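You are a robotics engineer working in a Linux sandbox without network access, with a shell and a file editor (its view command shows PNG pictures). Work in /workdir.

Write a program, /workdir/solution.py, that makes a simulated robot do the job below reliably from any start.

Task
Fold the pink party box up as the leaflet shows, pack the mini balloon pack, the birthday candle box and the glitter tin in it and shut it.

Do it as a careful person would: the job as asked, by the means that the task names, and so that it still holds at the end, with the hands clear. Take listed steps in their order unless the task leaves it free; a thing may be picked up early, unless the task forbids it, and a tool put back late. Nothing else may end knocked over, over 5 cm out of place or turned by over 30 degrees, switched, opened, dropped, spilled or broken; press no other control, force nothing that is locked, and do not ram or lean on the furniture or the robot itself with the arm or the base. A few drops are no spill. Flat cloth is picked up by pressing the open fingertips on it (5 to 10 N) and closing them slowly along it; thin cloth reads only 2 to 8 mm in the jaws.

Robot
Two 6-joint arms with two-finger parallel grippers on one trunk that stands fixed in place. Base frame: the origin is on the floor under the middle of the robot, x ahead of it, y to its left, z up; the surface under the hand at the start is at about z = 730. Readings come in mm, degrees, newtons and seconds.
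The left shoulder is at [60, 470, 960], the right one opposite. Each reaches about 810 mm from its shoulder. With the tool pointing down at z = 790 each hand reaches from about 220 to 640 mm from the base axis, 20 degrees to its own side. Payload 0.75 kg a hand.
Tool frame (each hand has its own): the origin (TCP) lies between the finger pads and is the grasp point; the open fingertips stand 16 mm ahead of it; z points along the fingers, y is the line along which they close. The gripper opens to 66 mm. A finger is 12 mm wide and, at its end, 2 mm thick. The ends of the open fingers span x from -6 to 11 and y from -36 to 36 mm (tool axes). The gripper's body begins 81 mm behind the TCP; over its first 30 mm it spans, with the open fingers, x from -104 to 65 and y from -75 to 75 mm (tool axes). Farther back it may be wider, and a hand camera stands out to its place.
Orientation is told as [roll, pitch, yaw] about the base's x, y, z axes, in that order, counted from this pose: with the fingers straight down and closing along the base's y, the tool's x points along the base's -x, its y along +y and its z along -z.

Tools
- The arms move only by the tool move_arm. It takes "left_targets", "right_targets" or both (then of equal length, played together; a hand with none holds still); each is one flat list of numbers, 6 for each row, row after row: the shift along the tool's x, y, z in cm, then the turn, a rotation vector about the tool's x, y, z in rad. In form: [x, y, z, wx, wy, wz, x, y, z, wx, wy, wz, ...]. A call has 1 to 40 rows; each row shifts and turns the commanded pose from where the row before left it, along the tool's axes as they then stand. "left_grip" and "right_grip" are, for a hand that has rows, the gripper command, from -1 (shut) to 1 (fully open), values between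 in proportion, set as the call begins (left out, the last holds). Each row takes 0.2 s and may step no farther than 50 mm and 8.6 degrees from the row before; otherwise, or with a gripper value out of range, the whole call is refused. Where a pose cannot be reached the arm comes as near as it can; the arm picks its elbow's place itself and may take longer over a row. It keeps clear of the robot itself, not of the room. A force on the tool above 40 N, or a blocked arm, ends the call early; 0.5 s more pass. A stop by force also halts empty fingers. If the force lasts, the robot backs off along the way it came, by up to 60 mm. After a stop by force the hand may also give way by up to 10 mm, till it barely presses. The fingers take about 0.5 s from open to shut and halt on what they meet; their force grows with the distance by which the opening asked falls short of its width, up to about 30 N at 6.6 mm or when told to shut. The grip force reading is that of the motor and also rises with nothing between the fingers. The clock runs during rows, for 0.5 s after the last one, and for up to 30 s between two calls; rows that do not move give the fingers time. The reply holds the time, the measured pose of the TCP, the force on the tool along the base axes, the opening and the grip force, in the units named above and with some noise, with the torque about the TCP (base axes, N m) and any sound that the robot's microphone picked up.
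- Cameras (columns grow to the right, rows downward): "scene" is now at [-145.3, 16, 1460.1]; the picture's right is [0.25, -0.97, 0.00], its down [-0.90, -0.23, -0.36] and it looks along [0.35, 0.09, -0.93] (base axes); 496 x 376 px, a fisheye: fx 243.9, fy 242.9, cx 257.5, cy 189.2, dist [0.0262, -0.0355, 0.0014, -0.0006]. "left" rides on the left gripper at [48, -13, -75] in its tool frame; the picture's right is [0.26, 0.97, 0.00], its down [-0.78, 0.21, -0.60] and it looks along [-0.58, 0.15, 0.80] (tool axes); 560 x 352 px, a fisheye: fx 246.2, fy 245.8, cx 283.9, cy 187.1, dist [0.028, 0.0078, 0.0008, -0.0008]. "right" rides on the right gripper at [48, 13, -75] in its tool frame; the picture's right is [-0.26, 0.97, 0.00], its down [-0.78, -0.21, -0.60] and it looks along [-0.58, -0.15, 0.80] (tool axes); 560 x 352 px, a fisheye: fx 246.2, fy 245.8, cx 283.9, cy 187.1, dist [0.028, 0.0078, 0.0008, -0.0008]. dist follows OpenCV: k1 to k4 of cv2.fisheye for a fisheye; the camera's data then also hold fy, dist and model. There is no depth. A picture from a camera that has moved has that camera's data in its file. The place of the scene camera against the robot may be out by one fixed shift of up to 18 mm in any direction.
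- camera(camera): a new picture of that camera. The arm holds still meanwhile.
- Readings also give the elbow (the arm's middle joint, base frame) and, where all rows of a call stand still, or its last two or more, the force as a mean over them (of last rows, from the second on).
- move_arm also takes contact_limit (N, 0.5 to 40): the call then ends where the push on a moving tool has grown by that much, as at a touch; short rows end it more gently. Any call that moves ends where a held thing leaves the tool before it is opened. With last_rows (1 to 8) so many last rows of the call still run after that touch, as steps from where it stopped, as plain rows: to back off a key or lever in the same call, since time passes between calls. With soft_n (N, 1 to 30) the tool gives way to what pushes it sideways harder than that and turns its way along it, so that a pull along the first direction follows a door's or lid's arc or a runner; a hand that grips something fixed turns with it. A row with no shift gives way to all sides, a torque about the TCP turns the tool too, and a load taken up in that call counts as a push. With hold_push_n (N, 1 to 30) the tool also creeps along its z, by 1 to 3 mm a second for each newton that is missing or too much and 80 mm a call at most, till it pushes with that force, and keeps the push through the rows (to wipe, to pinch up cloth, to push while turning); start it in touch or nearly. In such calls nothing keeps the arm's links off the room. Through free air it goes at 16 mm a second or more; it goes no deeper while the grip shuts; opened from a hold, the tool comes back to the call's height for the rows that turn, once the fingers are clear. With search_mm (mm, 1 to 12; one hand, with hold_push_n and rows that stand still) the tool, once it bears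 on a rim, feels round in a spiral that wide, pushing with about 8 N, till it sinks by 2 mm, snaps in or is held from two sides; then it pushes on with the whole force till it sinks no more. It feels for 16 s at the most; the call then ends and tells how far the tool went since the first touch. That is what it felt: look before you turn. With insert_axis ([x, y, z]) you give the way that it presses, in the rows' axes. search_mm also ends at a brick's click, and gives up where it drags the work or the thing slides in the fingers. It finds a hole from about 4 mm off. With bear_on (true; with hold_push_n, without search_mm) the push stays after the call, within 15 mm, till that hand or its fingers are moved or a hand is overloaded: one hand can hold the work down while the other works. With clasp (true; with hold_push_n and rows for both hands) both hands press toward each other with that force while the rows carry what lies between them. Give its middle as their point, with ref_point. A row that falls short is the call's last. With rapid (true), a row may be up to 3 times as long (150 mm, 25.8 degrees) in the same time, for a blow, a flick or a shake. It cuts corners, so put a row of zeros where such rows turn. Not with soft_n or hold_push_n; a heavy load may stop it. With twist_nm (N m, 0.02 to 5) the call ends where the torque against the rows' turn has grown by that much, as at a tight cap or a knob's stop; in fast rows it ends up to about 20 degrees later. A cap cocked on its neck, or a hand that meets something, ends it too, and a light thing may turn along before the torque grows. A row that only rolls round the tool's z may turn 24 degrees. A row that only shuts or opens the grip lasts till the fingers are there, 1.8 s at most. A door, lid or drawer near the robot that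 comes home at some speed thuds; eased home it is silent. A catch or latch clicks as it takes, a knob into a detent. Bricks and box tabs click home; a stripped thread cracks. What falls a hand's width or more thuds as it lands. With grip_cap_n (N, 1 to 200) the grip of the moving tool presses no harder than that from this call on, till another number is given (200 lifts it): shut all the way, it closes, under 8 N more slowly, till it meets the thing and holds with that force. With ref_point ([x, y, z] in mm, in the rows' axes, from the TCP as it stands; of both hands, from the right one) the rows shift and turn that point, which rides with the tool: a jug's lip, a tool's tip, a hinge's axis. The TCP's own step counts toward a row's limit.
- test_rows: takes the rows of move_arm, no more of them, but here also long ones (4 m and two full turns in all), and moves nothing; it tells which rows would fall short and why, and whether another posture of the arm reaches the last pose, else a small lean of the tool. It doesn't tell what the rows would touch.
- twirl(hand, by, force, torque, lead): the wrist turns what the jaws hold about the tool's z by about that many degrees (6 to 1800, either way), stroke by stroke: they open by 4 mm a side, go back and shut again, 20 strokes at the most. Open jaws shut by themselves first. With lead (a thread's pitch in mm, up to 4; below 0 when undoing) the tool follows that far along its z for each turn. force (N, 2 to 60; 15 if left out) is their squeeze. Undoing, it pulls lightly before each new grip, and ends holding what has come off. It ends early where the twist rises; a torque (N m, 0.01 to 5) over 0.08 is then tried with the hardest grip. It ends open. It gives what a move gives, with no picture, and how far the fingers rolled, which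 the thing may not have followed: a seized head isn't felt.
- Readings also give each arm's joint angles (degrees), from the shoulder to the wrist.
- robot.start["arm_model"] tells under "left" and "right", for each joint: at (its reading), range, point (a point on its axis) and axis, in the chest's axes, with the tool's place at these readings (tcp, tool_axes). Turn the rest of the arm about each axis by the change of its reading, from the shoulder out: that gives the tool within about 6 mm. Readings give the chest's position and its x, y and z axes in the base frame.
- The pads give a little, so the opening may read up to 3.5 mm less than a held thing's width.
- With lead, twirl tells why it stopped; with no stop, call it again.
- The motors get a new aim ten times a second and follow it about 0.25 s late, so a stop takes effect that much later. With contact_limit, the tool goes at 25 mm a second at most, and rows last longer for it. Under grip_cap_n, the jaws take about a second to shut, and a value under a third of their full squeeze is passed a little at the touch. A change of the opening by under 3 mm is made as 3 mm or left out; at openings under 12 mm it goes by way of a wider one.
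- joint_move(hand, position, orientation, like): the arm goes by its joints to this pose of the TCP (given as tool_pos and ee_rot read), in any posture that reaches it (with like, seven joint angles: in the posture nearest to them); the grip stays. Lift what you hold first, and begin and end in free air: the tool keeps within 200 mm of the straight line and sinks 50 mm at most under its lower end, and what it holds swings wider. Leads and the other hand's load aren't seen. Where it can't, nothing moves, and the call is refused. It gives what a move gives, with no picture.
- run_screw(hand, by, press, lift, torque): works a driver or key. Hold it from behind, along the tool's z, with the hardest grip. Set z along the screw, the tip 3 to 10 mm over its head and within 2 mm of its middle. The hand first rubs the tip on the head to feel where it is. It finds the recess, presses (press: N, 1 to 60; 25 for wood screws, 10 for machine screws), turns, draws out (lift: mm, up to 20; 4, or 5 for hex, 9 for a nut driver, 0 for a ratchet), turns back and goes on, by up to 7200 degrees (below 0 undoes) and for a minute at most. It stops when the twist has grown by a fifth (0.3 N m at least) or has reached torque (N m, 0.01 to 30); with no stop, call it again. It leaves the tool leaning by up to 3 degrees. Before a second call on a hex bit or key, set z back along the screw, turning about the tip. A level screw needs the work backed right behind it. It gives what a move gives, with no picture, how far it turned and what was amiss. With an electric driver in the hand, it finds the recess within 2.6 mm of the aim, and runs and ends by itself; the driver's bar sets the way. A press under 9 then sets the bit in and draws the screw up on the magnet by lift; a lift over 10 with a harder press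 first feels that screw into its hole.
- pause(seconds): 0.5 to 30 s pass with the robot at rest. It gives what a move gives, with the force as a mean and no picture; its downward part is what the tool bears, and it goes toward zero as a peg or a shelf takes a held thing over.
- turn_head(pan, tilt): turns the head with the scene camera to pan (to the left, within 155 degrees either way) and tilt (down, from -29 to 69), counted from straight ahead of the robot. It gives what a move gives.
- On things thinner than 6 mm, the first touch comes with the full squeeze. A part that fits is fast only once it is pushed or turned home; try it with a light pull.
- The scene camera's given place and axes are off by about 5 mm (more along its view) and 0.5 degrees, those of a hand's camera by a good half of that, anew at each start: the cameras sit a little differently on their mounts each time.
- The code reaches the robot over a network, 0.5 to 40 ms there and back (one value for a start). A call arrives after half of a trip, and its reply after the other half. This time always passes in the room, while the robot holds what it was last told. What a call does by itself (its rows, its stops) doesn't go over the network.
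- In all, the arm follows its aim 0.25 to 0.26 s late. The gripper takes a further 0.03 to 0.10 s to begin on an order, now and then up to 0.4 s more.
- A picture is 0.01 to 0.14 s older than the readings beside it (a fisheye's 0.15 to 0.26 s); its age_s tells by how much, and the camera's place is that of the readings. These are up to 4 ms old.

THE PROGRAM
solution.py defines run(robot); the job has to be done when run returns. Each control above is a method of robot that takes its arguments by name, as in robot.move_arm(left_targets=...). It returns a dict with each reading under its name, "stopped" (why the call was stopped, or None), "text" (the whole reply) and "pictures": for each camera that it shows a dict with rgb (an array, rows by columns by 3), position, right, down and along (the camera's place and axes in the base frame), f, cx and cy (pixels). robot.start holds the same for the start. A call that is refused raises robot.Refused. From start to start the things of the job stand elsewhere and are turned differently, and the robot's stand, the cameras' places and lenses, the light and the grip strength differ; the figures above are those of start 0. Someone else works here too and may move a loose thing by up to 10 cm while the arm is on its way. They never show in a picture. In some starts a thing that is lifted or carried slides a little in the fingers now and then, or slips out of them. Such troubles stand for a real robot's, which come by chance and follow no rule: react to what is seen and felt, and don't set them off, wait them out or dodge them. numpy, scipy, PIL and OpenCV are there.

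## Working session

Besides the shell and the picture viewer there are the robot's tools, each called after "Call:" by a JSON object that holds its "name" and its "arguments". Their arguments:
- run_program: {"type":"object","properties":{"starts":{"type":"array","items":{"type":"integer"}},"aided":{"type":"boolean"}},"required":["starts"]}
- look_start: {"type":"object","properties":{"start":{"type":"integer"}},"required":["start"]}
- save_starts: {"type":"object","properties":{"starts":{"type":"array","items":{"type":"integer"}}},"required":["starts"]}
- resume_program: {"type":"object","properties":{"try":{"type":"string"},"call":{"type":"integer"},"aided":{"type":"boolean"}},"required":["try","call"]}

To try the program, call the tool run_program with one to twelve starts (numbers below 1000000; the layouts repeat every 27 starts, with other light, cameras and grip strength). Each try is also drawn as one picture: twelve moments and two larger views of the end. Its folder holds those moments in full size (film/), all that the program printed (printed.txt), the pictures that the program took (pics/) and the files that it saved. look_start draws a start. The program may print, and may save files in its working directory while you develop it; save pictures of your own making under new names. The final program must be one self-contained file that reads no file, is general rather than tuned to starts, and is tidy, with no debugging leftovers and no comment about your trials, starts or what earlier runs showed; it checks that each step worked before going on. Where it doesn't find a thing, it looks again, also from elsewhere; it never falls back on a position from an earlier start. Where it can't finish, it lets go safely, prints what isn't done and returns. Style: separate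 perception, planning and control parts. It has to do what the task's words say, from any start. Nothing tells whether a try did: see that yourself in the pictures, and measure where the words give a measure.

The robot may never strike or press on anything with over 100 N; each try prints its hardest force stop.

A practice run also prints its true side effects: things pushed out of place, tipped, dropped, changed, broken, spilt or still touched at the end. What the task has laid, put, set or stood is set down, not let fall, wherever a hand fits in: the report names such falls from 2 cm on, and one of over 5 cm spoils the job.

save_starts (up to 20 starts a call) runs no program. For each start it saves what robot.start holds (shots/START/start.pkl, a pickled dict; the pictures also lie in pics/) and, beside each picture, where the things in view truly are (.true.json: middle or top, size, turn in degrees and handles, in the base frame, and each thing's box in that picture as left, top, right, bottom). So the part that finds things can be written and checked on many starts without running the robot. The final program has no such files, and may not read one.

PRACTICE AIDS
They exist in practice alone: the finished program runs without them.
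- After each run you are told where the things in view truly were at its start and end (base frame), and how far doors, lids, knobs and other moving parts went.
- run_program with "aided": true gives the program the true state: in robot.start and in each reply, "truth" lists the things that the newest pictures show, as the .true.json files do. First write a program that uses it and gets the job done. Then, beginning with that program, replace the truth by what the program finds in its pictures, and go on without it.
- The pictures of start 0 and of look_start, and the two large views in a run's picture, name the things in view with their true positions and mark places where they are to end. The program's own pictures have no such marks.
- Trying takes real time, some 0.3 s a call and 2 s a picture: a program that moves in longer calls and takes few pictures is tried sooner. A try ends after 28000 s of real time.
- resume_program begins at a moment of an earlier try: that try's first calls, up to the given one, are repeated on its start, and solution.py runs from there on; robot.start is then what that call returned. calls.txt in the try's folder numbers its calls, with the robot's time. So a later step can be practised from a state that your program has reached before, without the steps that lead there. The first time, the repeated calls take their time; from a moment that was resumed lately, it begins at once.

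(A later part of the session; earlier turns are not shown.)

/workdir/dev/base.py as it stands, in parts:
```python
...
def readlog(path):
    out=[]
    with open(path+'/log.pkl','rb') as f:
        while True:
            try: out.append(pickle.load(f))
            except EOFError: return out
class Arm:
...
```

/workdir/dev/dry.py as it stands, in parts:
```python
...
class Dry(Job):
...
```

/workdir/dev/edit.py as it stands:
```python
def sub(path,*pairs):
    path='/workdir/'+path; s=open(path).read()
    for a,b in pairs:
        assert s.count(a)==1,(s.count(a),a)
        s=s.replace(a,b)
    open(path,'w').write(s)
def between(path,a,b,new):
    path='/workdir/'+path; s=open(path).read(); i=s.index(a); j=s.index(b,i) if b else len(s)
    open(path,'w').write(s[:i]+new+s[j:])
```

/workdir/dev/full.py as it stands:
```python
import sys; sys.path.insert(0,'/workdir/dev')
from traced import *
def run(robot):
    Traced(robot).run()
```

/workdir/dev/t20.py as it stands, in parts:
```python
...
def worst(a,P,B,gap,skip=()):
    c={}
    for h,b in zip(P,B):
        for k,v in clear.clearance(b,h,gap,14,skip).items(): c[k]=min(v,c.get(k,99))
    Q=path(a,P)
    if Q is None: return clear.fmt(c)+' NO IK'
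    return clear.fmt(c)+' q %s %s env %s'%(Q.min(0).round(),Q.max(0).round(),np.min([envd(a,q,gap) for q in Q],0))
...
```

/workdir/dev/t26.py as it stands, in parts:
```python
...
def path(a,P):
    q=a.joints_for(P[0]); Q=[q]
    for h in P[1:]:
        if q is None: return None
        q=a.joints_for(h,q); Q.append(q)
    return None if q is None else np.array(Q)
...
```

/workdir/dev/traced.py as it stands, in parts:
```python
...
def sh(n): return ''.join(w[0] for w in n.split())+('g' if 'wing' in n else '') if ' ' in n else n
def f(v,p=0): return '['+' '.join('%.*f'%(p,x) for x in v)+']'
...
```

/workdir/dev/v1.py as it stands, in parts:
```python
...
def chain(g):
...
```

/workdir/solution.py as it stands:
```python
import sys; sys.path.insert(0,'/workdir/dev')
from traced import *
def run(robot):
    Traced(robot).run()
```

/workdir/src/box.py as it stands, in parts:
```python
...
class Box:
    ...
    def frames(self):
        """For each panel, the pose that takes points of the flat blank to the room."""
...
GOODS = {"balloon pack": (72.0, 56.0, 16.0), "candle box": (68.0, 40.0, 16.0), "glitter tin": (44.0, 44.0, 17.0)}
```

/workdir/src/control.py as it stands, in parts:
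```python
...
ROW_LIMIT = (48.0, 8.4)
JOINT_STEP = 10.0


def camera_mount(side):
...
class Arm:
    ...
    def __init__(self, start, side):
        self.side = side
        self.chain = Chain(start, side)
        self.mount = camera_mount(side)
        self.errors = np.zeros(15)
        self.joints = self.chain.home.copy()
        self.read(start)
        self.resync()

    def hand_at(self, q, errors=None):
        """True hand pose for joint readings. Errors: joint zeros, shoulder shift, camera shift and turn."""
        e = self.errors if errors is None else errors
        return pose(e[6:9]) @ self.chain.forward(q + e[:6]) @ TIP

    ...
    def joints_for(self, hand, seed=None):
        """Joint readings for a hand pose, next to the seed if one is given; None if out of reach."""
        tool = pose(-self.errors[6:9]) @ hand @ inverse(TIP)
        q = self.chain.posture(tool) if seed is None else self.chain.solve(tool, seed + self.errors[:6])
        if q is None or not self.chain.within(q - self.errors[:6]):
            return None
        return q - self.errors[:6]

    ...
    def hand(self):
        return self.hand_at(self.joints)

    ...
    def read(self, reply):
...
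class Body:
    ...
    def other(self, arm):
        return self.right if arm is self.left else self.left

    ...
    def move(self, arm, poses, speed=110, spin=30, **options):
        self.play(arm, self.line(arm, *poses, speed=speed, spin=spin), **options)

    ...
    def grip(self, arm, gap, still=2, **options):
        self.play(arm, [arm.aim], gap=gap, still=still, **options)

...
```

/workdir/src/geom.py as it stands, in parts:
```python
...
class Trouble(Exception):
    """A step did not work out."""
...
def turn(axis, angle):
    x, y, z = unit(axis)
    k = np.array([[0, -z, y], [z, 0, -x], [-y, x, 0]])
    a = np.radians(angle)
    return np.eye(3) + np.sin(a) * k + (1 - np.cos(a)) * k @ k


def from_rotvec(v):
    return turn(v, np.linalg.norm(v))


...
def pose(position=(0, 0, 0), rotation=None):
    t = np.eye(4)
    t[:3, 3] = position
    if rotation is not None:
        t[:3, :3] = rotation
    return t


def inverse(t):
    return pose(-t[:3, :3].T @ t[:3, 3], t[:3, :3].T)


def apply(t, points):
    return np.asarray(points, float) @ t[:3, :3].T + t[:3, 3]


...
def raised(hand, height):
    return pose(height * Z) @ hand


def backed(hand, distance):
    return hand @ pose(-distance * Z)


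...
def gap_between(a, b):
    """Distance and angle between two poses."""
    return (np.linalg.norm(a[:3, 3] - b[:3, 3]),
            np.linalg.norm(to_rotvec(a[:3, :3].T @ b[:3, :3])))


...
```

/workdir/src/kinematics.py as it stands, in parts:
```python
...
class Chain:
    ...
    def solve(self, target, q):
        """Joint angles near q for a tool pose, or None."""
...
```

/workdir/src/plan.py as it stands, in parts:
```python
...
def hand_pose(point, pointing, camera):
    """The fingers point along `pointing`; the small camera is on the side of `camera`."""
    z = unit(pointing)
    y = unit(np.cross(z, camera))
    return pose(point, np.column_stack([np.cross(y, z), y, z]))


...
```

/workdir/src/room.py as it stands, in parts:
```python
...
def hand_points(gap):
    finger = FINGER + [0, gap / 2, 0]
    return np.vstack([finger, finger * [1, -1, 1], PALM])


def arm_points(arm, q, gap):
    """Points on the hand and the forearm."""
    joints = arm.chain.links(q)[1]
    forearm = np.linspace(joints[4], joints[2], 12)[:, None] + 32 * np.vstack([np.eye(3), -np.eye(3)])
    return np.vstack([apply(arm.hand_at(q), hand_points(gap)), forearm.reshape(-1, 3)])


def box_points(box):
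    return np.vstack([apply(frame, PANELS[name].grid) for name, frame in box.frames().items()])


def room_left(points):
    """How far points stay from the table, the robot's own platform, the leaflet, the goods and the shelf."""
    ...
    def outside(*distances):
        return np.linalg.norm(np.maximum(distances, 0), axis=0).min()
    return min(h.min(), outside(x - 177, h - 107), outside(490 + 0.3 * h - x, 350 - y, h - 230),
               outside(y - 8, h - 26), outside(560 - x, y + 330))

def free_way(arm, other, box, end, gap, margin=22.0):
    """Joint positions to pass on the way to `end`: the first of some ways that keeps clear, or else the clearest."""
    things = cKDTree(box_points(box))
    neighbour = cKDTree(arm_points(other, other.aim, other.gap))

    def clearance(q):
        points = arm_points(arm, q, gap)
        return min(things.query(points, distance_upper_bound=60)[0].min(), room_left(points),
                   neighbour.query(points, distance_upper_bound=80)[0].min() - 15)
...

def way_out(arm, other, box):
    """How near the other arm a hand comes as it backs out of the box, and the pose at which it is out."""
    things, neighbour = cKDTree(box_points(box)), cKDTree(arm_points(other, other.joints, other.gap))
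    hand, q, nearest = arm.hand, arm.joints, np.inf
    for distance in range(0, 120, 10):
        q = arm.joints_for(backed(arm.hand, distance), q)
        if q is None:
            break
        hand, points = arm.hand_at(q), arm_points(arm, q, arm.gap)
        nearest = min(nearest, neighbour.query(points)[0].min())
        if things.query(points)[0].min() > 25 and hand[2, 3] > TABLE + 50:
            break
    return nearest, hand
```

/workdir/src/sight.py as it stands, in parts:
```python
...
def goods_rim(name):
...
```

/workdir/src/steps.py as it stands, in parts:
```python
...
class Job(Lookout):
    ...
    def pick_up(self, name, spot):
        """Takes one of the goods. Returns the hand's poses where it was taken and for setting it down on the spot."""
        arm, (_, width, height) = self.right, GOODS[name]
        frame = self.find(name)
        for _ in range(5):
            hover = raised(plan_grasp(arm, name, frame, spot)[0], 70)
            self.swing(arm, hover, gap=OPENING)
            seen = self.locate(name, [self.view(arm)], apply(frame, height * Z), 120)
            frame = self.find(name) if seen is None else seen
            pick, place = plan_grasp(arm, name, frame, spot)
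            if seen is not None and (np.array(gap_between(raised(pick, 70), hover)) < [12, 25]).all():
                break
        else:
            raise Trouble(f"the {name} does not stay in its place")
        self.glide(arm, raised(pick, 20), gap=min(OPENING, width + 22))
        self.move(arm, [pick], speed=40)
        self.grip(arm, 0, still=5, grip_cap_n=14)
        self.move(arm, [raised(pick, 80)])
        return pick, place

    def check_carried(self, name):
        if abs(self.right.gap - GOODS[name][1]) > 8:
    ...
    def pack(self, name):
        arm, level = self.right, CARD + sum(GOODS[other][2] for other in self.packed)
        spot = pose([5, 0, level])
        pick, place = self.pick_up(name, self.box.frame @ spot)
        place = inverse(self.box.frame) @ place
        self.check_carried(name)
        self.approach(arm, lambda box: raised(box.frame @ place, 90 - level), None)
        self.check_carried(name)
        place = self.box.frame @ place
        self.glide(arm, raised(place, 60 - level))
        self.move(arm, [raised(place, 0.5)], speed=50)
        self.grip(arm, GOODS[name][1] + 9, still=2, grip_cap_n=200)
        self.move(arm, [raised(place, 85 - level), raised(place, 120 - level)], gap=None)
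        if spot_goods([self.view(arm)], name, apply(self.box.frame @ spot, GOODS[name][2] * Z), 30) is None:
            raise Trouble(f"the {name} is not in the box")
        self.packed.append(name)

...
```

View /workdir/v/a.png

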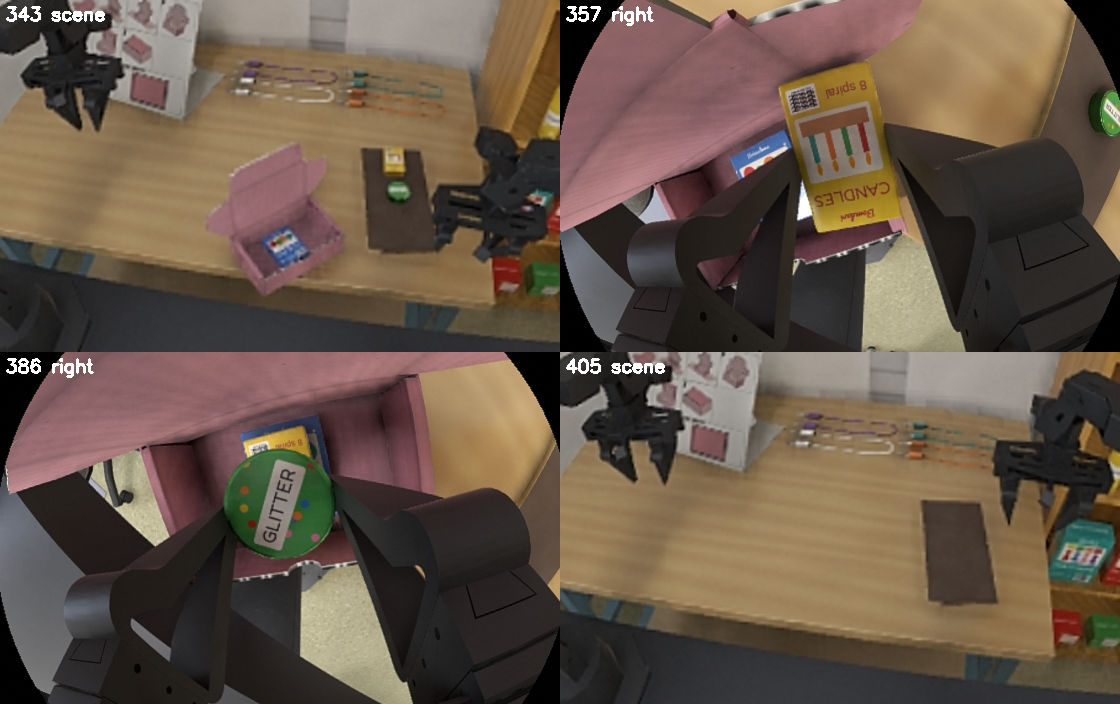

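```bash
cd /workdir; cat > dev/swingcheck.py <<'E'
"""swingcheck.py RUN call : clearance of the commanded path of a call against the box (pose before the call)"""
import sys,glob; sys.path[:0]=['/workdir/dev','/workdir/src']
from traced import *
run=glob.glob('/workdir/runs/%s*'%sys.argv[1])[0]; L=readlog(run); base=int(open(run+'/trace.txt').readline().split()[0]); call=int(sys.argv[2])
st=L[0][4]; box=None; err={}
for n,tag,name,k,o in L:
    if name=='note:view': err[k['cam']]=k['errors']
    if name=='note:seen' and n+base<call: box=Box(*k['box'][0],*k['box'][1:])
    if name=='move_arm' and n+base==call: K=k; break
    if 'left_tool_pos' in o: prev=o
side='left' if 'left_targets' in K else 'right'; a=Arm(st,side); a.errors=err[side]; a.read(prev); T=a.reading; q=a.joints
F=box.frames(); print(box.place,{sh(k):round(v) for k,v in box.angles.items()})
for r in np.reshape(K[side+'_targets'],(-1,6)):
    T=T@pose(r[:3]*10,from_rotvec(np.degrees(r[3:]))); q=a.chain.solve(T,q); P=arm_points(a,q,a.gap)
    d={n:cKDTree(apply(F[n],PANELS[n].grid)).query(P)[0] for n in F}; n=min(d,key=lambda n:d[n].min())
    print(f(a.hand_at(q)[:3,3]),f(q),'%s %.0f'%(n,d[n].min()),f(apply(inverse(a.hand_at(q)),P[d[n].argmin()])))
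E
python3 dev/swingcheck.py 085_start41 354; python3 dev/swingcheck.py 085_start41 395 | tail -22
```

```text
[335.7 108.1  43.2] {'fw': 90, 'bw': 87, 'lid': 1, 'tf': 1, 'lfe': 89, 'lbe': 89, 'low': 89, 'lwt': 85, 'liw': 99, 'llwg': 1, 'rfe': 90, 'rbe': 90, 'row': 88, 'rwt': 83, 'riw': 97, 'rlwg': 1}
[563 -70 846] [42 56 40 -12 66 -139] right lid wing 94 [-24 -76 -88]
[552 -72 873] [43 51 44 -12 68 -139] right lid wing 109 [-24 -76 -88]
[531 -46 873] [46 51 45 -11 67 -141] tuck flap 91 [-24 -76 -88]
[507 -23 873] [48 50 46 -10 66 -143] tuck flap 66 [-24 -76 -88]
[483 -1 874] [51 49 47 -10 65 -144] right lid wing 44 [-6 -24 -7]
[458 20 874] [54 49 48 -9 64 -146] right lid wing 23 [6 -21 -0]
[431 39 874] [57 48 50 -8 63 -147] right lid wing 23 [6 -21 -0]
[404 56 875] [59 47 51 -8 62 -149] lid 32 [6 -21 0]
[375 72 876] [62 47 52 -7 61 -151] lid 43 [6 -21 0]
[346 87 876] [65 46 53 -6 60 -152] lid 56 [6 -21 0]
[317 100 877] [68 45 55 -6 59 -154] lid 70 [6 21 0]
[330 107 837] [67 51 51 -6 58 -154] tuck flap 37 [63 25 -95]
[337 113 809] [66 55 48 -6 56 -154] tuck flap 26 [63 -25 -95]
[267.5 143.7  55.7] {'fw': 94, 'bw': 89, 'lid': 3, 'tf': 2, 'lfe': 89, 'lbe': 88, 'low': 96, 'lwt': 86, 'liw': 99, 'llwg': 2, 'rfe': 90, 'rbe': 90, 'row': 83, 'rwt': 83, 'riw': 97, 'rlwg': 4}
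[330 385 997] [18 -13 113 -2 79 10] tuck flap 184 [9 -23 -13]
[331 370 987] [21 -12 114 -2 77 6] tuck flap 169 [9 -23 -13]
[330 355 977] [23 -10 114 -2 75 3] tuck flap 153 [11 -25 -20]
[328 340 967] [26 -9 115 -2 73 -1] tuck flap 137 [11 -25 -20]
[325 326 957] [29 -8 116 -2 71 -5] tuck flap 120 [-4 -25 -20]
[321 311 947] [32 -6 116 -2 69 -9] tuck flap 102 [-14 -28 -28]
[315 297 937] [35 -5 117 -2 67 -12] tuck flap 84 [-14 -28 -28]
[309 283 927] [37 -4 118 -2 65 -16] tuck flap 65 [-17 -31 -36]
[302 269 917] [40 -2 118 -2 63 -20] tuck flap 46 [-17 -31 -36]
[293 256 907] [43 -1 119 -2 61 -24] tuck flap 28 [-20 -34 -44]
[284 243 897] [46 0 119 -2 59 -28] tuck flap 10 [-20 -34 -44]
[274 231 886] [49 2 120 -1 57 -31] tuck flap 2 [-17 -25 -36]
[263 220 876] [52 3 121 -1 56 -35] tuck flap 1 [4 -25 -20]
[251 209 866] [54 4 121 -1 54 -39] tuck flap 1 [-17 31 -36]
[238 200 856] [57 5 122 -1 52 -43] tuck flap 0 [6 21 -79]
[225 191 847] [60 7 122 -1 50 -46] tuck flap 1 [15 48 -88]
[211 183 837] [63 8 123 -1 48 -50] tuck flap 2 [39 25 -95]
[197 175 827] [66 9 124 -1 46 -54] tuck flap 6 [63 12 -95]
[182 169 817] [68 11 124 -1 44 -58] tuck flap 10 [63 25 -106]
```

```bash
cd /workdir; python3 - <<'E'
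import sys; sys.path.insert(0,'dev')
from edit import *
between('src/room.py','def free_way(','def way_out(','''def detours(arm, end):
    """Ways to `end` as lists of joint positions, the shorter ones first."""
    def beside(q, shift, back):
        return arm.joints_for(pose(shift) @ backed(arm.hand_at(q), back), q)

    yield [end]
    shifts = [(height * Z, back) for height, back in ((60, 0), (0, 60), (60, 60), (130, 0), (130, 60))]
    shifts += [(70 * Z + turn(Z, a) @ X * 90, 0) for a in (180, 225, 135, 270, 90)] + [(200 * Z, 0)]
    for shift, back in shifts:
        first, last = beside(arm.aim, shift[2] * Z, back), beside(end, shift, back)
        yield from (way for way in ([first, end], [last, end], [first, last, end]) if all(q is not None for q in way))


def free_way(arm, other, box, end, gap, margin=24.0):
    """Joint positions to pass on the way to `end`: the first way that keeps clear, or else the clearest."""
    things = cKDTree(box_points(box))
    neighbour = cKDTree(arm_points(other, other.aim, other.gap))

    def clearances(q):
        points = arm_points(arm, q, gap)
        return np.array([things.query(points, distance_upper_bound=60)[0].min(), room_left(points) + 4,
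                         neighbour.query(points, distance_upper_bound=80)[0].min() - 15])
    ends = [(arm.hand_at(q), clearances(q) - 3) for q in (arm.aim, end)]

    def spare(q):
        """Near the start and the end of the way the arm need not be much clearer than it is there."""
        needs = [clear + 0.15 * gap_between(hand, arm.hand_at(q))[0] for hand, clear in ends]
        return (clearances(q) - np.minimum(np.minimum(*needs), margin)).min()

    best = -np.inf, [end]
    for way in detours(arm, end):
        least = np.inf
        for a, b in zip([arm.aim] + way, way):
            for q in np.linspace(a, b, int((np.abs(b - a) / [2, 2, 2, 5, 4, 8]).max()) + 3)[1:]:
                if least > best[0]:
                    least = min(least, spare(q))
        if least >= 0:
            return way
        if least > best[0]:
            best = least, way
    if best[0] < 6 - margin:
        raise Trouble(f"the {arm.side} arm has no free way")
    return best[1]


''')
sub('src/room.py',('''    """Points on the hand and the forearm."""''','''    """Points on the hand, on what it carries and on the forearm."""'''),
("apply(arm.hand_at(q), hand_points(gap)), forearm","apply(arm.hand_at(q), np.vstack([hand_points(gap), arm.carried])), forearm"))
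sub('src/control.py',("""        self.joints = self.chain.home.copy()
""","""        self.joints = self.chain.home.copy()
        self.carried = NOTHING
"""),("JOINT_STEP = 10.0\n","JOINT_STEP = 10.0\nNOTHING = np.empty((0, 3))\n"))
sub('src/steps.py',("""        self.move(arm, [raised(pick, 80)])
        return pick, place
""","""        self.move(arm, [raised(pick, 80)])
        arm.carried = apply(inverse(pick) @ frame, goods_rim(name))
        return pick, place
"""),("""        self.grip(arm, GOODS[name][1] + 9, still=2, grip_cap_n=200)
""","""        self.grip(arm, GOODS[name][1] + 9, still=2, grip_cap_n=200)
        arm.carried = NOTHING
"""))
E
cat dev/dry.py
```

```text
import sys; sys.path[:0]=['/workdir/dev','/workdir/src']
from exp import Fake
from steps import *
import steps,inspect,time
np.set_printoptions(suppress=True,linewidth=200,precision=1)
class Dry(Job):
    def __init__(s,n):
        r=Fake(n); r.Refused=ZeroDivisionError; super().__init__(r); s.G={x['name']:x for x in r.start['truth']}; b=s.G['pink party box']; s.box=Box(*b['centre'][:2],b['yaw']+90); s.worst={}; s.rows=0; s.pics=0; s.calls=0
    def view(s,arm=None): s.pics+=1
    def look(s,*arms,expected=(),lifted=False): s.box=s.box.folded(dict(expected)); s.pics+=1+len(arms)
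    def find_box(s): s.pics+=1
    def calibrate(s):
        s.park(s.right,gap=OPENING)
        for arm in(s.left,s.right):
            for h in CALIBRATION_POSES[arm.side]: s.swing(arm,h,gap=OPENING); s.pics+=1
            s.park(arm)
    def locate(s,name,*a,**k):
        x=[x for n,x in s.G.items() if n.endswith(name)][0]; return pose([*x['centre'][:2],x['foot_top_z'][0]],turn(Z,x['yaw']+90))
    def goods(s,P):
        F=[(s.locate(n),GOODS[n]) for n in GOODS]; d=F[0][0][:3,3]-F[1][0][:3,3]; F.append((pose([*F[2][0][:2,3],TABLE],turn(Z,np.degrees(np.arctan2(d[1],d[0])))),(260,130,9)))
        return min(np.linalg.norm(np.maximum(np.abs(apply(inverse(T),P)-[0,0,z[2]/2])-np.array(z)/2,0),axis=1).min() for T,z in F)
    def check_hold(s,*a): pass
    def check_carried(s,a): pass
    def check_packed(s,*a): pass
    def check_fold(s,*a): pass
    def take(s,o): s.calls+=1; return super().take(dict(o,heard='click'))
    def press(s,a,c,f,point=(0,0,0)): s.move(a,[c]); a.push=-f*Z
    def glide(s,a,t,away=9*Z,**k): s.move(a,[t],**k)
    def clear_hands(s):
        if sys.exc_info()[1]: raise
    def play(s,a,path,gap=None,*x,**k):
        fr=inspect.currentframe()
        while not fr.f_code.co_filename.endswith(('steps.py','dry.py')) or fr.f_code.co_name in('play','approach','pinch','press','glide','tow'): fr=fr.f_back
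        w=fr.f_code.co_name; g=a.gap if gap is None else gap; o=s.other(a); T=cKDTree(arm_points(o,o.aim,o.gap)); s.rows+=len(path); B=box_points(s.box)
        for q in list(path)[::2]:
            P=arm_points(a,q,g); x_,y,h=P[:,0],P[:,1],P[:,2]-TABLE
            out=lambda *d:np.linalg.norm(np.maximum(d,0),axis=0).min()
            for n,v in dict(plat=out(x_-177,h-107),stand=out(490+.3*h-x_,350-y,h-230),goods=99 if 'pi' in w or 'pack' in w or s.packed else s.goods(P),blank=99 if s.packed or w in('raise_back_wall',) else s.goods(B)+6,shelf=out(560-x_,y+330),arms=T.query(P)[0].min()-10).items():
                s.worst[w,n]=min(v,s.worst.get((w,n),999))
        super().play(a,path,gap,*x,**k)
steps.spot_goods=lambda *a:1
if __name__=='__main__':
  for n in map(int,sys.argv[1:]):
    g=Dry(n); t0=time.time(); p=g.box.place
    try:
        import io,contextlib
        with contextlib.redirect_stdout(io.StringIO()): g.run()
    except Trouble as e:
        import traceback; print('   ',[x.name for x in traceback.extract_tb(e.__traceback__)][2:],e)
    print(n,p,' '.join('%s/%s %.0f'%(*k,v) for k,v in g.worst.items() if v<12 and k[1]!='arms'))
```

```bash
cd /workdir; cat > dev/dry2.py <<'E'
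from dry import *
import control,room
orig=room.free_way
def fw(arm,other,box,end,gap,margin=24.):
    t=time.time(); way=orig(arm,other,box,end,gap); T=cKDTree(box_points(box)); N=cKDTree(arm_points(other,other.aim,other.gap))
    Q=[q for a,b in zip([arm.aim]+way,way) for q in np.linspace(a,b,int(np.abs(b-a).max()/2)+3)]
    C=np.array([[T.query(P)[0].min(),room_left(P),N.query(P)[0].min()] for P in(arm_points(arm,q,gap) for q in Q)])
    lo=C.min(0); e=np.minimum(C[0],C[-1]); fr=inspect.currentframe()
    while not fr.f_code.co_filename.endswith(('steps.py','dry.py')) or fr.f_code.co_name in('approach',): fr=fr.f_back
    if (lo<np.minimum(e-3,[21,17,34])).any() or time.time()-t>6: sys.stderr.write('   %s %s n%d lo%s ends%s %.1fs\n'%(fr.f_code.co_name,arm.side,len(way),lo,e,time.time()-t))
    return way
control.free_way=fw
for n in map(int,sys.argv[1:]):
    g=Dry(n); t0=time.time(); p=g.box.place
    try:
        import io,contextlib
        with contextlib.redirect_stdout(io.StringIO()): g.run()
    except Trouble as e:
        import traceback; print('   ',[x.name for x in traceback.extract_tb(e.__traceback__)][2:],e)
    print(n,p,' '.join('%s/%s %.0f'%(*k,v) for k,v in g.worst.items() if v<12 and k[1]!='arms'),'%.0fs'%(time.time()-t0),flush=True)
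E
export OMP_NUM_THREADS=1; (python3 dev/dry2.py $(seq 0 13) > v/d1.txt 2>&1 &); timeout 570 python3 dev/dry2.py $(seq 14 26) > v/d2.txt 2>&1; sleep 5; cat v/d1.txt v/d2.txt | cut -c1-200 | head -90
```

```text
   close_right_side right n1 lo[ 6.  70.  54.5] ends[ 9.3 70.  84.5] 0.2s
0 [308. 209.  -8.] raise_side/blank 6 14s
   close_right_side right n1 lo[ 6.  70.  54.4] ends[ 9.3 70.  84.6] 0.2s
1 [309. 226.  -8.]  14s
   close_right_side right n1 lo[ 6.  70.  54.4] ends[ 9.3 70.  84.5] 0.2s
2 [350. 254.  -4.] lever_front_wall/plat 8 raise_side/blank 6 14s
   close_right_side right n1 lo[ 6.  70.  54.4] ends[ 9.3 70.  84.5] 0.2s
3 [349. 233.   9.]  13s
   close_right_side right n1 lo[ 6.  70.  54.4] ends[ 9.3 70.  84.6] 0.2s
4 [366. 293. -17.] lever_front_wall/plat 4 roll_back/plat 9 15s
   close_right_side right n1 lo[ 6.  70.  54.4] ends[ 9.3 70.  84.5] 0.1s
5 [470. 286.   3.]  15s
   close_right_side right n1 lo[ 6.  70.  54.5] ends[ 9.3 70.  84.6] 0.2s
6 [409. 228.  16.] pick_up/plat 11 14s
   close_right_side right n1 lo[ 6.  70.  54.4] ends[ 9.3 70.  84.7] 0.1s
7 [351. 246. -16.] lever_front_wall/plat 9 raise_side/blank 6 13s
   close_right_side right n1 lo[ 6.  70.  54.4] ends[ 9.3 70.  84.6] 0.1s
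8 [341. 203. -25.] pick_up/plat 12 13s
   close_right_side right n1 lo[ 6.  70.  54.4] ends[ 9.3 70.  84.5] 0.1s
9 [358. 220.  -2.] lever_front_wall/plat 0 roll_back/plat 8 13s
   close_right_side right n1 lo[ 6.  70.  54.3] ends[ 9.3 70.  84.6] 0.2s
10 [378. 238.  10.] lever_front_wall/plat 0 roll_back/plat 0 14s
   close_right_side right n1 lo[ 6.  70.  54.3] ends[ 9.3 70.  84.5] 0.2s
11 [335. 290.  -2.] lever_front_wall/plat 8 raise_side/goods 6 raise_side/blank 6 roll_side/blank 12 lock_tab/blank 12 close_right_side/blank 12 hold_ridge/blank 12 14s
    ['attempt', 'attempt', 'get_ready', 'calibrate', 'park', 'swing', 'fw', 'free_way'] the right arm has no free way
14 [437. 256.  15.]  0s
   close_right_side right n1 lo[ 6.  70.  54.4] ends[ 9.3 70.  84.5] 0.2s
15 [342. 213.  15.] raise_side/blank 9 13s
   close_right_side right n1 lo[ 6.  70.  54.4] ends[ 9.3 70.  84.5] 0.1s
16 [321. 210.   0.] raise_side/blank 6 13s
   close_right_side right n1 lo[ 6.  70.  54.5] ends[ 9.3 70.  84.5] 0.1s
17 [240. 206.   2.] raise_side/blank 6 14s
   close_right_side right n1 lo[ 6.  70.  54.5] ends[ 9.3 70.  84.6] 0.2s
18 [416. 221.  22.] raise_side/blank 8 14s
   close_right_side right n1 lo[ 6.  70.  54.4] ends[ 9.3 70.  84.5] 0.2s
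19 [303. 259.   9.] raise_front_wall/blank 11 hand_over/blank 11 hold/blank 8 fold_ear/blank 8 fold_ears/blank 8 raise_side/goods 6 raise_side/blank 6 close_left_side/blank 8 draw_ears/blank 8 roll_si
   close_right_side right n1 lo[ 6.  70.  54.4] ends[ 9.3 70.  84.7] 0.2s
20 [380. 270.   1.] lever_front_wall/plat 1 roll_back/plat 10 raise_side/blank 6 13s
   close_right_side right n1 lo[ 6.  70.  54.4] ends[ 9.3 70.  84.5] 0.1s
21 [297. 240.  12.]  14s
   close_right_side right n1 lo[ 6.  70.  54.4] ends[ 9.3 70.  84.6] 0.1s
22 [265. 278. -36.] raise_side/blank 6 14s
   close_right_side right n1 lo[ 6.  70.  54.4] ends[ 9.3 70.  84.5] 0.2s
23 [388. 224.  -7.] raise_side/blank 7 14s
   close_right_side right n1 lo[ 6.  70.  54.4] ends[ 9.3 70.  84.5] 0.2s
24 [316. 146. -22.] lever_front_wall/plat 4 roll_back/plat 10 14s
   close_right_side right n1 lo[ 6.  70.  54.3] ends[ 9.3 70.  84.6] 0.2s
25 [442. 234.  31.]  13s
   close_right_side right n1 lo[ 6.  70.  54.4] ends[ 9.3 70.  84.5] 0.1s
26 [366. 224.   8.] lever_front_wall/plat 7 13s
```

```bash
cd /workdir; cat v/d1.txt | tail -4 | cut -c1-250; grep "^19" v/d2.txt; python3 - <<'E'
import sys; sys.path[:0]=['dev','src']
from dry import *
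for n in range(27):
    g=Dry(n); o=[]
    for a in(g.left,g.right):
        P=arm_points(a,a.joints,66); o+=[a.hand[:3,3].round(),round(room_left(P))]
    if min(o[1],o[3])<60: print(n,*o)
E
```

```text
   close_right_side right n1 lo[ 6.  70.  54.3] ends[ 9.3 70.  84.5] 0.2s
11 [335. 290.  -2.] lever_front_wall/plat 8 raise_side/goods 6 raise_side/blank 6 roll_side/blank 12 lock_tab/blank 12 close_right_side/blank 12 hold_ridge/blank 12 14s
   close_right_side right n1 lo[ 6.  70.  54.4] ends[ 9.3 70.  84.5] 0.2s
12 [328. 201. -11.] raise_side/blank 7 14s
19 [303. 259.   9.] raise_front_wall/blank 11 hand_over/blank 11 hold/blank 8 fold_ear/blank 8 fold_ears/blank 8 raise_side/goods 6 raise_side/blank 6 close_left_side/blank 8 draw_ears/blank 8 roll_side/blank 8 lock_tab/goods 11 lock_tab/blank 8 close_right_side/blank 8 hold_ridge/blank 8 move_box/blank 11 pack_goods/blank 11 pick_up/blank 11 pack/blank 11 14s
14 [343. 233. 953.] 198 [ 448. -716.  910.] 0
```

View /workdir/runs/085_start41/film/00_0s.png

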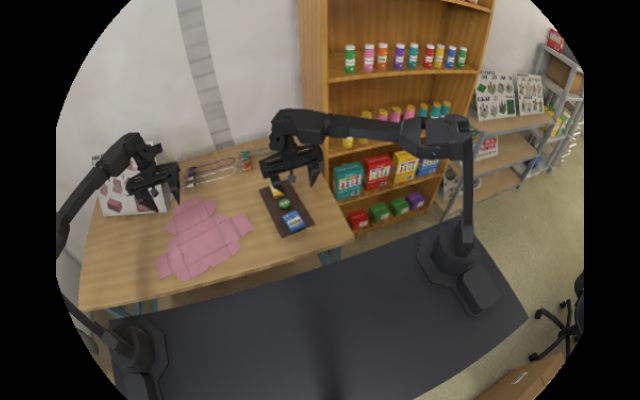

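```bash
cd /workdir; python3 - <<'E'
import sys; sys.path.insert(0,'dev')
from edit import *
sub('src/room.py',("""        return np.linalg.norm(np.maximum(distances, 0), axis=0).min()
""","""        return (np.linalg.norm(np.maximum(distances, 0), axis=0) + np.minimum(np.max(distances, axis=0), 0)).min()
"""))
E
python3 dev/dry2.py 14 13; python3 - <<'E'
import sys; sys.path[:0]=['/workdir/dev','/workdir/src']
from dry import *
import glob,pickle
for n in range(27):
    g=Dry(n); print(n,g.left.hand[:3,3].round(),g.right.hand[:3,3].round(),end=' | ' if n%2==0 else '\n')
E
ls shots/14/pics
```

```text
    ['attempt', 'attempt', 'get_ready', 'calibrate', 'park', 'swing', 'fw', 'free_way'] the right arm has no free way
14 [437. 256.  15.]  0s
13 [399. 285.   7.] lever_front_wall/plat 1 roll_back/plat 10 raise_side/blank 8 12s
0 [365. 198. 989.] [ 328. -122. 1014.] | 1 [428. 257. 995.] [278. -63. 938.]
2 [390. 289. 993.] [ 281.  -48. 1026.] | 3 [402. 241. 981.] [343. -68. 983.]
4 [357. 214. 985.] [ 281.  -52. 1000.] | 5 [372. 183. 956.] [ 393. -129.  953.]
6 [443. 287. 949.] [ 320. -142. 1039.] | 7 [375. 179. 990.] [ 280.  -57. 1005.]
8 [ 322.  142. 1018.] [ 332. -113. 1033.] | 9 [386. 211. 967.] [ 322. -139. 1037.]
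10 [ 317.  153. 1024.] [ 333. -107. 1028.] | 11 [ 400.  396. 1009.] [283. -29. 917.]
12 [385. 155. 948.] [ 327. -126. 1021.] | 13 [ 398.  312. 1037.] [346. -41. 997.]
14 [343. 233. 953.] [ 448. -716.  910.] | 15 [370. 187. 974.] [339. -87. 979.]
16 [373. 182. 967.] [ 334. -104.  972.] | 17 [ 355.  217. 1041.] [ 393. -130.  940.]
18 [ 313.  162. 1046.] [ 334. -104.  962.] | 19 [353. 271. 945.] [ 281.  -53. 1028.]
20 [ 354.  218. 1029.] [282. -44. 918.] | 21 [400. 302. 969.] [ 335. -101.  970.]
22 [ 384.  245. 1016.] [340. -81. 964.] | 23 [377. 234. 995.] [ 325. -131. 1000.]
24 [377. 173. 969.] [ 319. -145.  993.] | 25 [ 349.  227. 1044.] [ 279.  -58. 1032.]
26 [ 306.  173. 1048.] [ 335. -100.  959.] | 000_left.json
000_left.png
000_left.true.json
000_right.json
000_right.png
000_right.true.json
000_scene.json
000_scene.png
000_scene.true.json   close_right_side right n1 lo[ 6.  70.  54.4] ends[ 9.3 70.  84.5] 0.1s
```

View /workdir/shots/14/pics/000_scene.png

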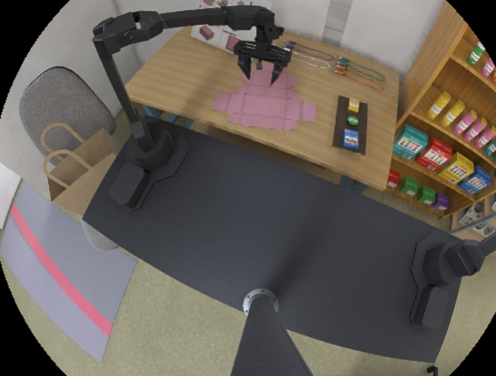

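```bash
cd /workdir; python3 - <<'E'
import sys; sys.path.insert(0,'dev')
from edit import *
between('src/room.py','    yield [end]\n','def free_way(','''    yield [end]
    shifts = [(height * Z, back) for height, back in ((60, 0), (0, 60), (60, 60), (130, 0), (130, 60))]
    shifts += [(70 * Z + 90 * turn(Z, a) @ X, 0) for a in (180, 225, 135, 270, 90)] + [(200 * Z, 0), (70 * Z - 160 * X, 0)]
    for shift, back in shifts:
        up, first, last = beside(arm.aim, shift[2] * Z, back), beside(arm.aim, shift, back), beside(end, shift, back)
        yield from (way for way in ([first, end], [last, end], [up, last, end]) if all(q is not None for q in way))


''')
E
python3 dev/dry2.py 14; python3 - <<'E'
import sys; sys.path[:0]=['/workdir/dev','/workdir/src']
from dry import *
g=Dry(14); a=g.right; end=a.joints_for(hand_pose(PARKING['right'],-Z,-X)); way=free_way(a,g.left,g.box,end,66)
for p,q in zip([a.aim]+way,way):
    for x in np.linspace(p,q,6): P=arm_points(a,x,66); print(a.hand_at(x)[:3,3],P[:,0].max().round(),room_left(P).round())
E
```

```text
    ['attempt', 'attempt', 'get_ready', 'calibrate', 'park', 'swing', 'fw', 'free_way'] the right arm has no free way
14 [437. 256.  15.]  0sTraceback (most recent call last):
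  File "<stdin>", line 3, in <module>
  File "/workdir/src/room.py", line 94, in free_way
    raise Trouble(f"the {arm.side} arm has no free way")
geom.Trouble: the right arm has no free way
```

```bash
cd /workdir; python3 - <<'E'
import sys; sys.path[:0]=['/workdir/dev','/workdir/src']
from dry import *
g=Dry(14); a=g.right; end=a.joints_for(hand_pose(PARKING['right'],-Z,-X)); print(a.aim,end,a.hand[:3,:3],a.chain.limits.T)
for way in detours(a,end):
    print(len(way),[a.hand_at(q)[:3,3].round() for q in way[:-1]],[round(room_left(arm_points(a,x,66))) for p,q in zip([a.aim]+way,way) for x in np.linspace(p,q,6)])
E
```

```text
[-32.3  24.4  81.5  -0.   75.4 -32.1] [49.6 12.2 82.6  0.  85.3 49.5] [[-1.  0. -0.]
 [ 0.  1.  0.]
 [ 0.  0. -1.]] [[-175. -104.    2. -175. -105. -175.]
 [ 175.   70.  178.  175.  126.  175.]]
1 [] [-11, -58, -67, -37, 75, 191]
2 [array([ 448., -716.,  970.])] [-11, -11, -12, -12, -11, -11, -11, -57, -65, -37, 75, 191]
2 [array([ 330., -150., 1060.])] [-11, -60, -71, -35, 76, 191, 191, 191, 191, 191, 191, 191]
3 [array([ 448., -716.,  970.]), array([ 330., -150., 1060.])] [-11, -11, -12, -12, -11, -11, -11, -58, -67, -37, 75, 191, 191, 191, 191, 191, 191, 191]
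2 [array([ 449., -717.,  970.])] [-11, -12, -12, -12, -12, -12, -12, -58, -66, -37, 75, 191]
2 [array([ 330., -150., 1060.])] [-11, -60, -71, -35, 76, 191, 191, 191, 191, 191, 191, 191]
3 [array([ 449., -717.,  970.]), array([ 330., -150., 1060.])] [-11, -12, -12, -12, -12, -12, -12, -59, -68, -36, 75, 191, 191, 191, 191, 191, 191, 191]
2 [array([ 449., -717., 1030.])] [-11, -14, -16, -16, -15, -12, -12, -58, -67, -37, 75, 191]
2 [array([ 330., -150., 1120.])] [-11, -65, -79, -33, 78, 191, 191, 192, 193, 193, 192, 191]
3 [array([ 449., -717., 1030.]), array([ 330., -150., 1120.])] [-11, -14, -16, -16, -15, -12, -12, -59, -68, -36, 75, 191, 191, 192, 193, 193, 192, 191]
2 [array([ 448., -716., 1040.])] [-11, -14, -16, -16, -14, -11, -11, -58, -67, -37, 75, 191]
2 [array([ 330., -150., 1130.])] [-11, -67, -81, -33, 78, 191, 191, 192, 193, 193, 192, 191]
3 [array([ 448., -716., 1040.]), array([ 330., -150., 1130.])] [-11, -14, -16, -16, -14, -11, -11, -58, -67, -37, 75, 191, 191, 192, 193, 193, 192, 191]
2 [array([ 449., -717., 1100.])] [-11, -20, -25, -26, -21, -12, -12, -63, -75, -34, 77, 191]
2 [array([ 358., -716.,  980.])] [-11, 7, 24, 42, 61, 79, 79, 12, -20, -15, 62, 191]
2 [array([ 240., -150., 1070.])] [-11, -55, -50, 2, 133, 240, 240, 232, 226, 217, 204, 191]
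3 [array([ 448., -716.,  980.]), array([ 240., -150., 1070.])] [-11, -12, -12, -12, -12, -11, -11, -52, -45, 6, 133, 240, 240, 232, 226, 217, 204, 191]
2 [array([ 384., -780.,  980.])] [-11, 0, 12, 25, 39, 53, 53, -23, -56, -41, 58, 191]
2 [array([ 266., -214., 1070.])] [-11, -45, -37, 9, 92, 197, 197, 192, 190, 189, 189, 191]
3 [array([ 448., -716.,  980.]), array([ 266., -214., 1070.])] [-11, -12, -12, -12, -12, -11, -11, -42, -32, 13, 93, 197, 197, 192, 190, 189, 189, 191]
2 [array([ 384., -653.,  980.])] [-11, 0, 12, 25, 39, 53, 53, 6, -13, -2, 77, 191]
2 [array([ 266.,  -86., 1070.])] [-11, -69, -77, 21, 149, 247, 247, 240, 234, 227, 209, 191]
3 [array([ 448., -716.,  980.]), array([ 266.,  -86., 1070.])] [-11, -12, -12, -12, -12, -11, -11, -66, -72, 19, 148, 247, 247, 240, 234, 227, 209, 191]
2 [array([ 448., -806.,  980.])] [-11, -15, -17, -17, -15, -11, -11, -81, -100, -56, 68, 191]
2 [array([ 330., -240., 1070.])] [-11, -45, -46, -17, 37, 128, 128, 136, 147, 160, 175, 191]
3 [array([ 448., -716.,  980.]), array([ 330., -240., 1070.])] [-11, -12, -12, -12, -12, -11, -11, -42, -41, -13, 40, 128, 128, 136, 147, 160, 175, 191]
2 [array([ 448., -626.,  980.])] [-11, -13, -14, -14, -13, -11, -11, -37, -37, -11, 88, 191]
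2 [array([ 330.,  -60., 1070.])] [-11, -82, -107, 8, 131, 269, 269, 255, 240, 223, 207, 191]
3 [array([ 448., -716.,  980.]), array([ 330.,  -60., 1070.])] [-11, -12, -12, -12, -12, -11, -11, -78, -100, 10, 131, 269, 269, 255, 240, 223, 207, 191]
2 [array([ 448., -716., 1110.])] [-11, -22, -27, -27, -22, -11, -11, -64, -77, -34, 77, 191]
2 [array([ 288., -716.,  980.])] [-11, 21, 53, 86, 118, 149, 149, 66, 13, 0, 52, 191]
2 [array([ 170., -150., 1070.])] [-11, -54, -35, 48, 188, 233, 233, 221, 213, 210, 212, 191]
3 [array([ 448., -716.,  980.]), array([ 170., -150., 1070.])] [-11, -12, -12, -12, -12, -11, -11, -51, -31, 50, 188, 233, 233, 221, 213, 210, 212, 191]
```

```bash
cd /workdir; python3 - <<'E'
import sys; sys.path.insert(0,'dev')
from edit import *
between('src/room.py','        up, first, last =','def free_way(','''        first, middle, last = (beside(q, shift, back) for q in np.linspace(arm.aim, end, 3))
        ways = [first, end], [last, end], [beside(arm.aim, shift[2] * Z, back), last, end], [first, middle, end]
        yield from (way for way in ways if all(q is not None for q in way))


''')
E
python3 dev/dry2.py 14; python3 - <<'E'
import sys; sys.path[:0]=['/workdir/dev','/workdir/src']
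from dry import *
g=Dry(14); a=g.right; end=a.joints_for(hand_pose(PARKING['right'],-Z,-X)); way=free_way(a,g.left,g.box,end,66)
for p,q in zip([a.aim]+way,way):
    print([(a.hand_at(x)[:3,3].round(),round(room_left(arm_points(a,x,66)))) for x in np.linspace(p,q,4)])
E
cat > dev/build.py <<'E'
"""build.py : src/*.py -> final/solution.py"""
import re,os
head='''"""Folds the party box as its leaflet shows, packs the three goods in it and shuts it.

The parts, in this order: geometry and models of the arm and the box; perception (the box and the goods in the
pictures); planning (free ways and hand poses); control (from hand poses to the robot's rows); the job's steps.
"""

'''
parts=[re.sub(r'(?m)^from \w+ import \*\n','',open('/workdir/src/%s.py'%n).read()).strip('\n') for n in 'geom kinematics box sight room plan control watch steps'.split()]
os.makedirs('/workdir/final',exist_ok=True); open('/workdir/final/solution.py','w').write(head+'\n\n\n'.join(parts)+'\n')
E
python3 dev/build.py; python3 -c "import sys; sys.path.insert(0,'final'); import solution"; wc final/solution.py; python3 -m pyflakes final/solution.py 2>&1 | head
```

```text
14 [437. 256.  15.] raise_side/blank 6 16s
[(array([ 448., -716.,  910.]), -11), (array([ 395., -726.,  940.]), 42), (array([ 341., -725.,  964.]), 96), (array([ 288., -716.,  980.]), 149)]
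[(array([ 288., -716.,  980.]), 149), (array([ 344., -615.,  997.]), 93), (array([ 359., -505., 1012.]), 78), (array([ 336., -403., 1026.]), 103)]
[(array([ 336., -403., 1026.]), 103), (array([ 357., -327., 1024.]), 82), (array([ 356., -240., 1015.]), 106), (array([ 330., -150., 1000.]), 191)]
 1878 10516 87464 final/solution.py
python3.13: No module named pyflakes   close_right_side right n1 lo[ 6.  70.  54.4] ends[ 9.3 70.  84.6] 0.2s
```

```bash
cd /workdir; cp final/solution.py solution.py
```

```text
(no output)
```

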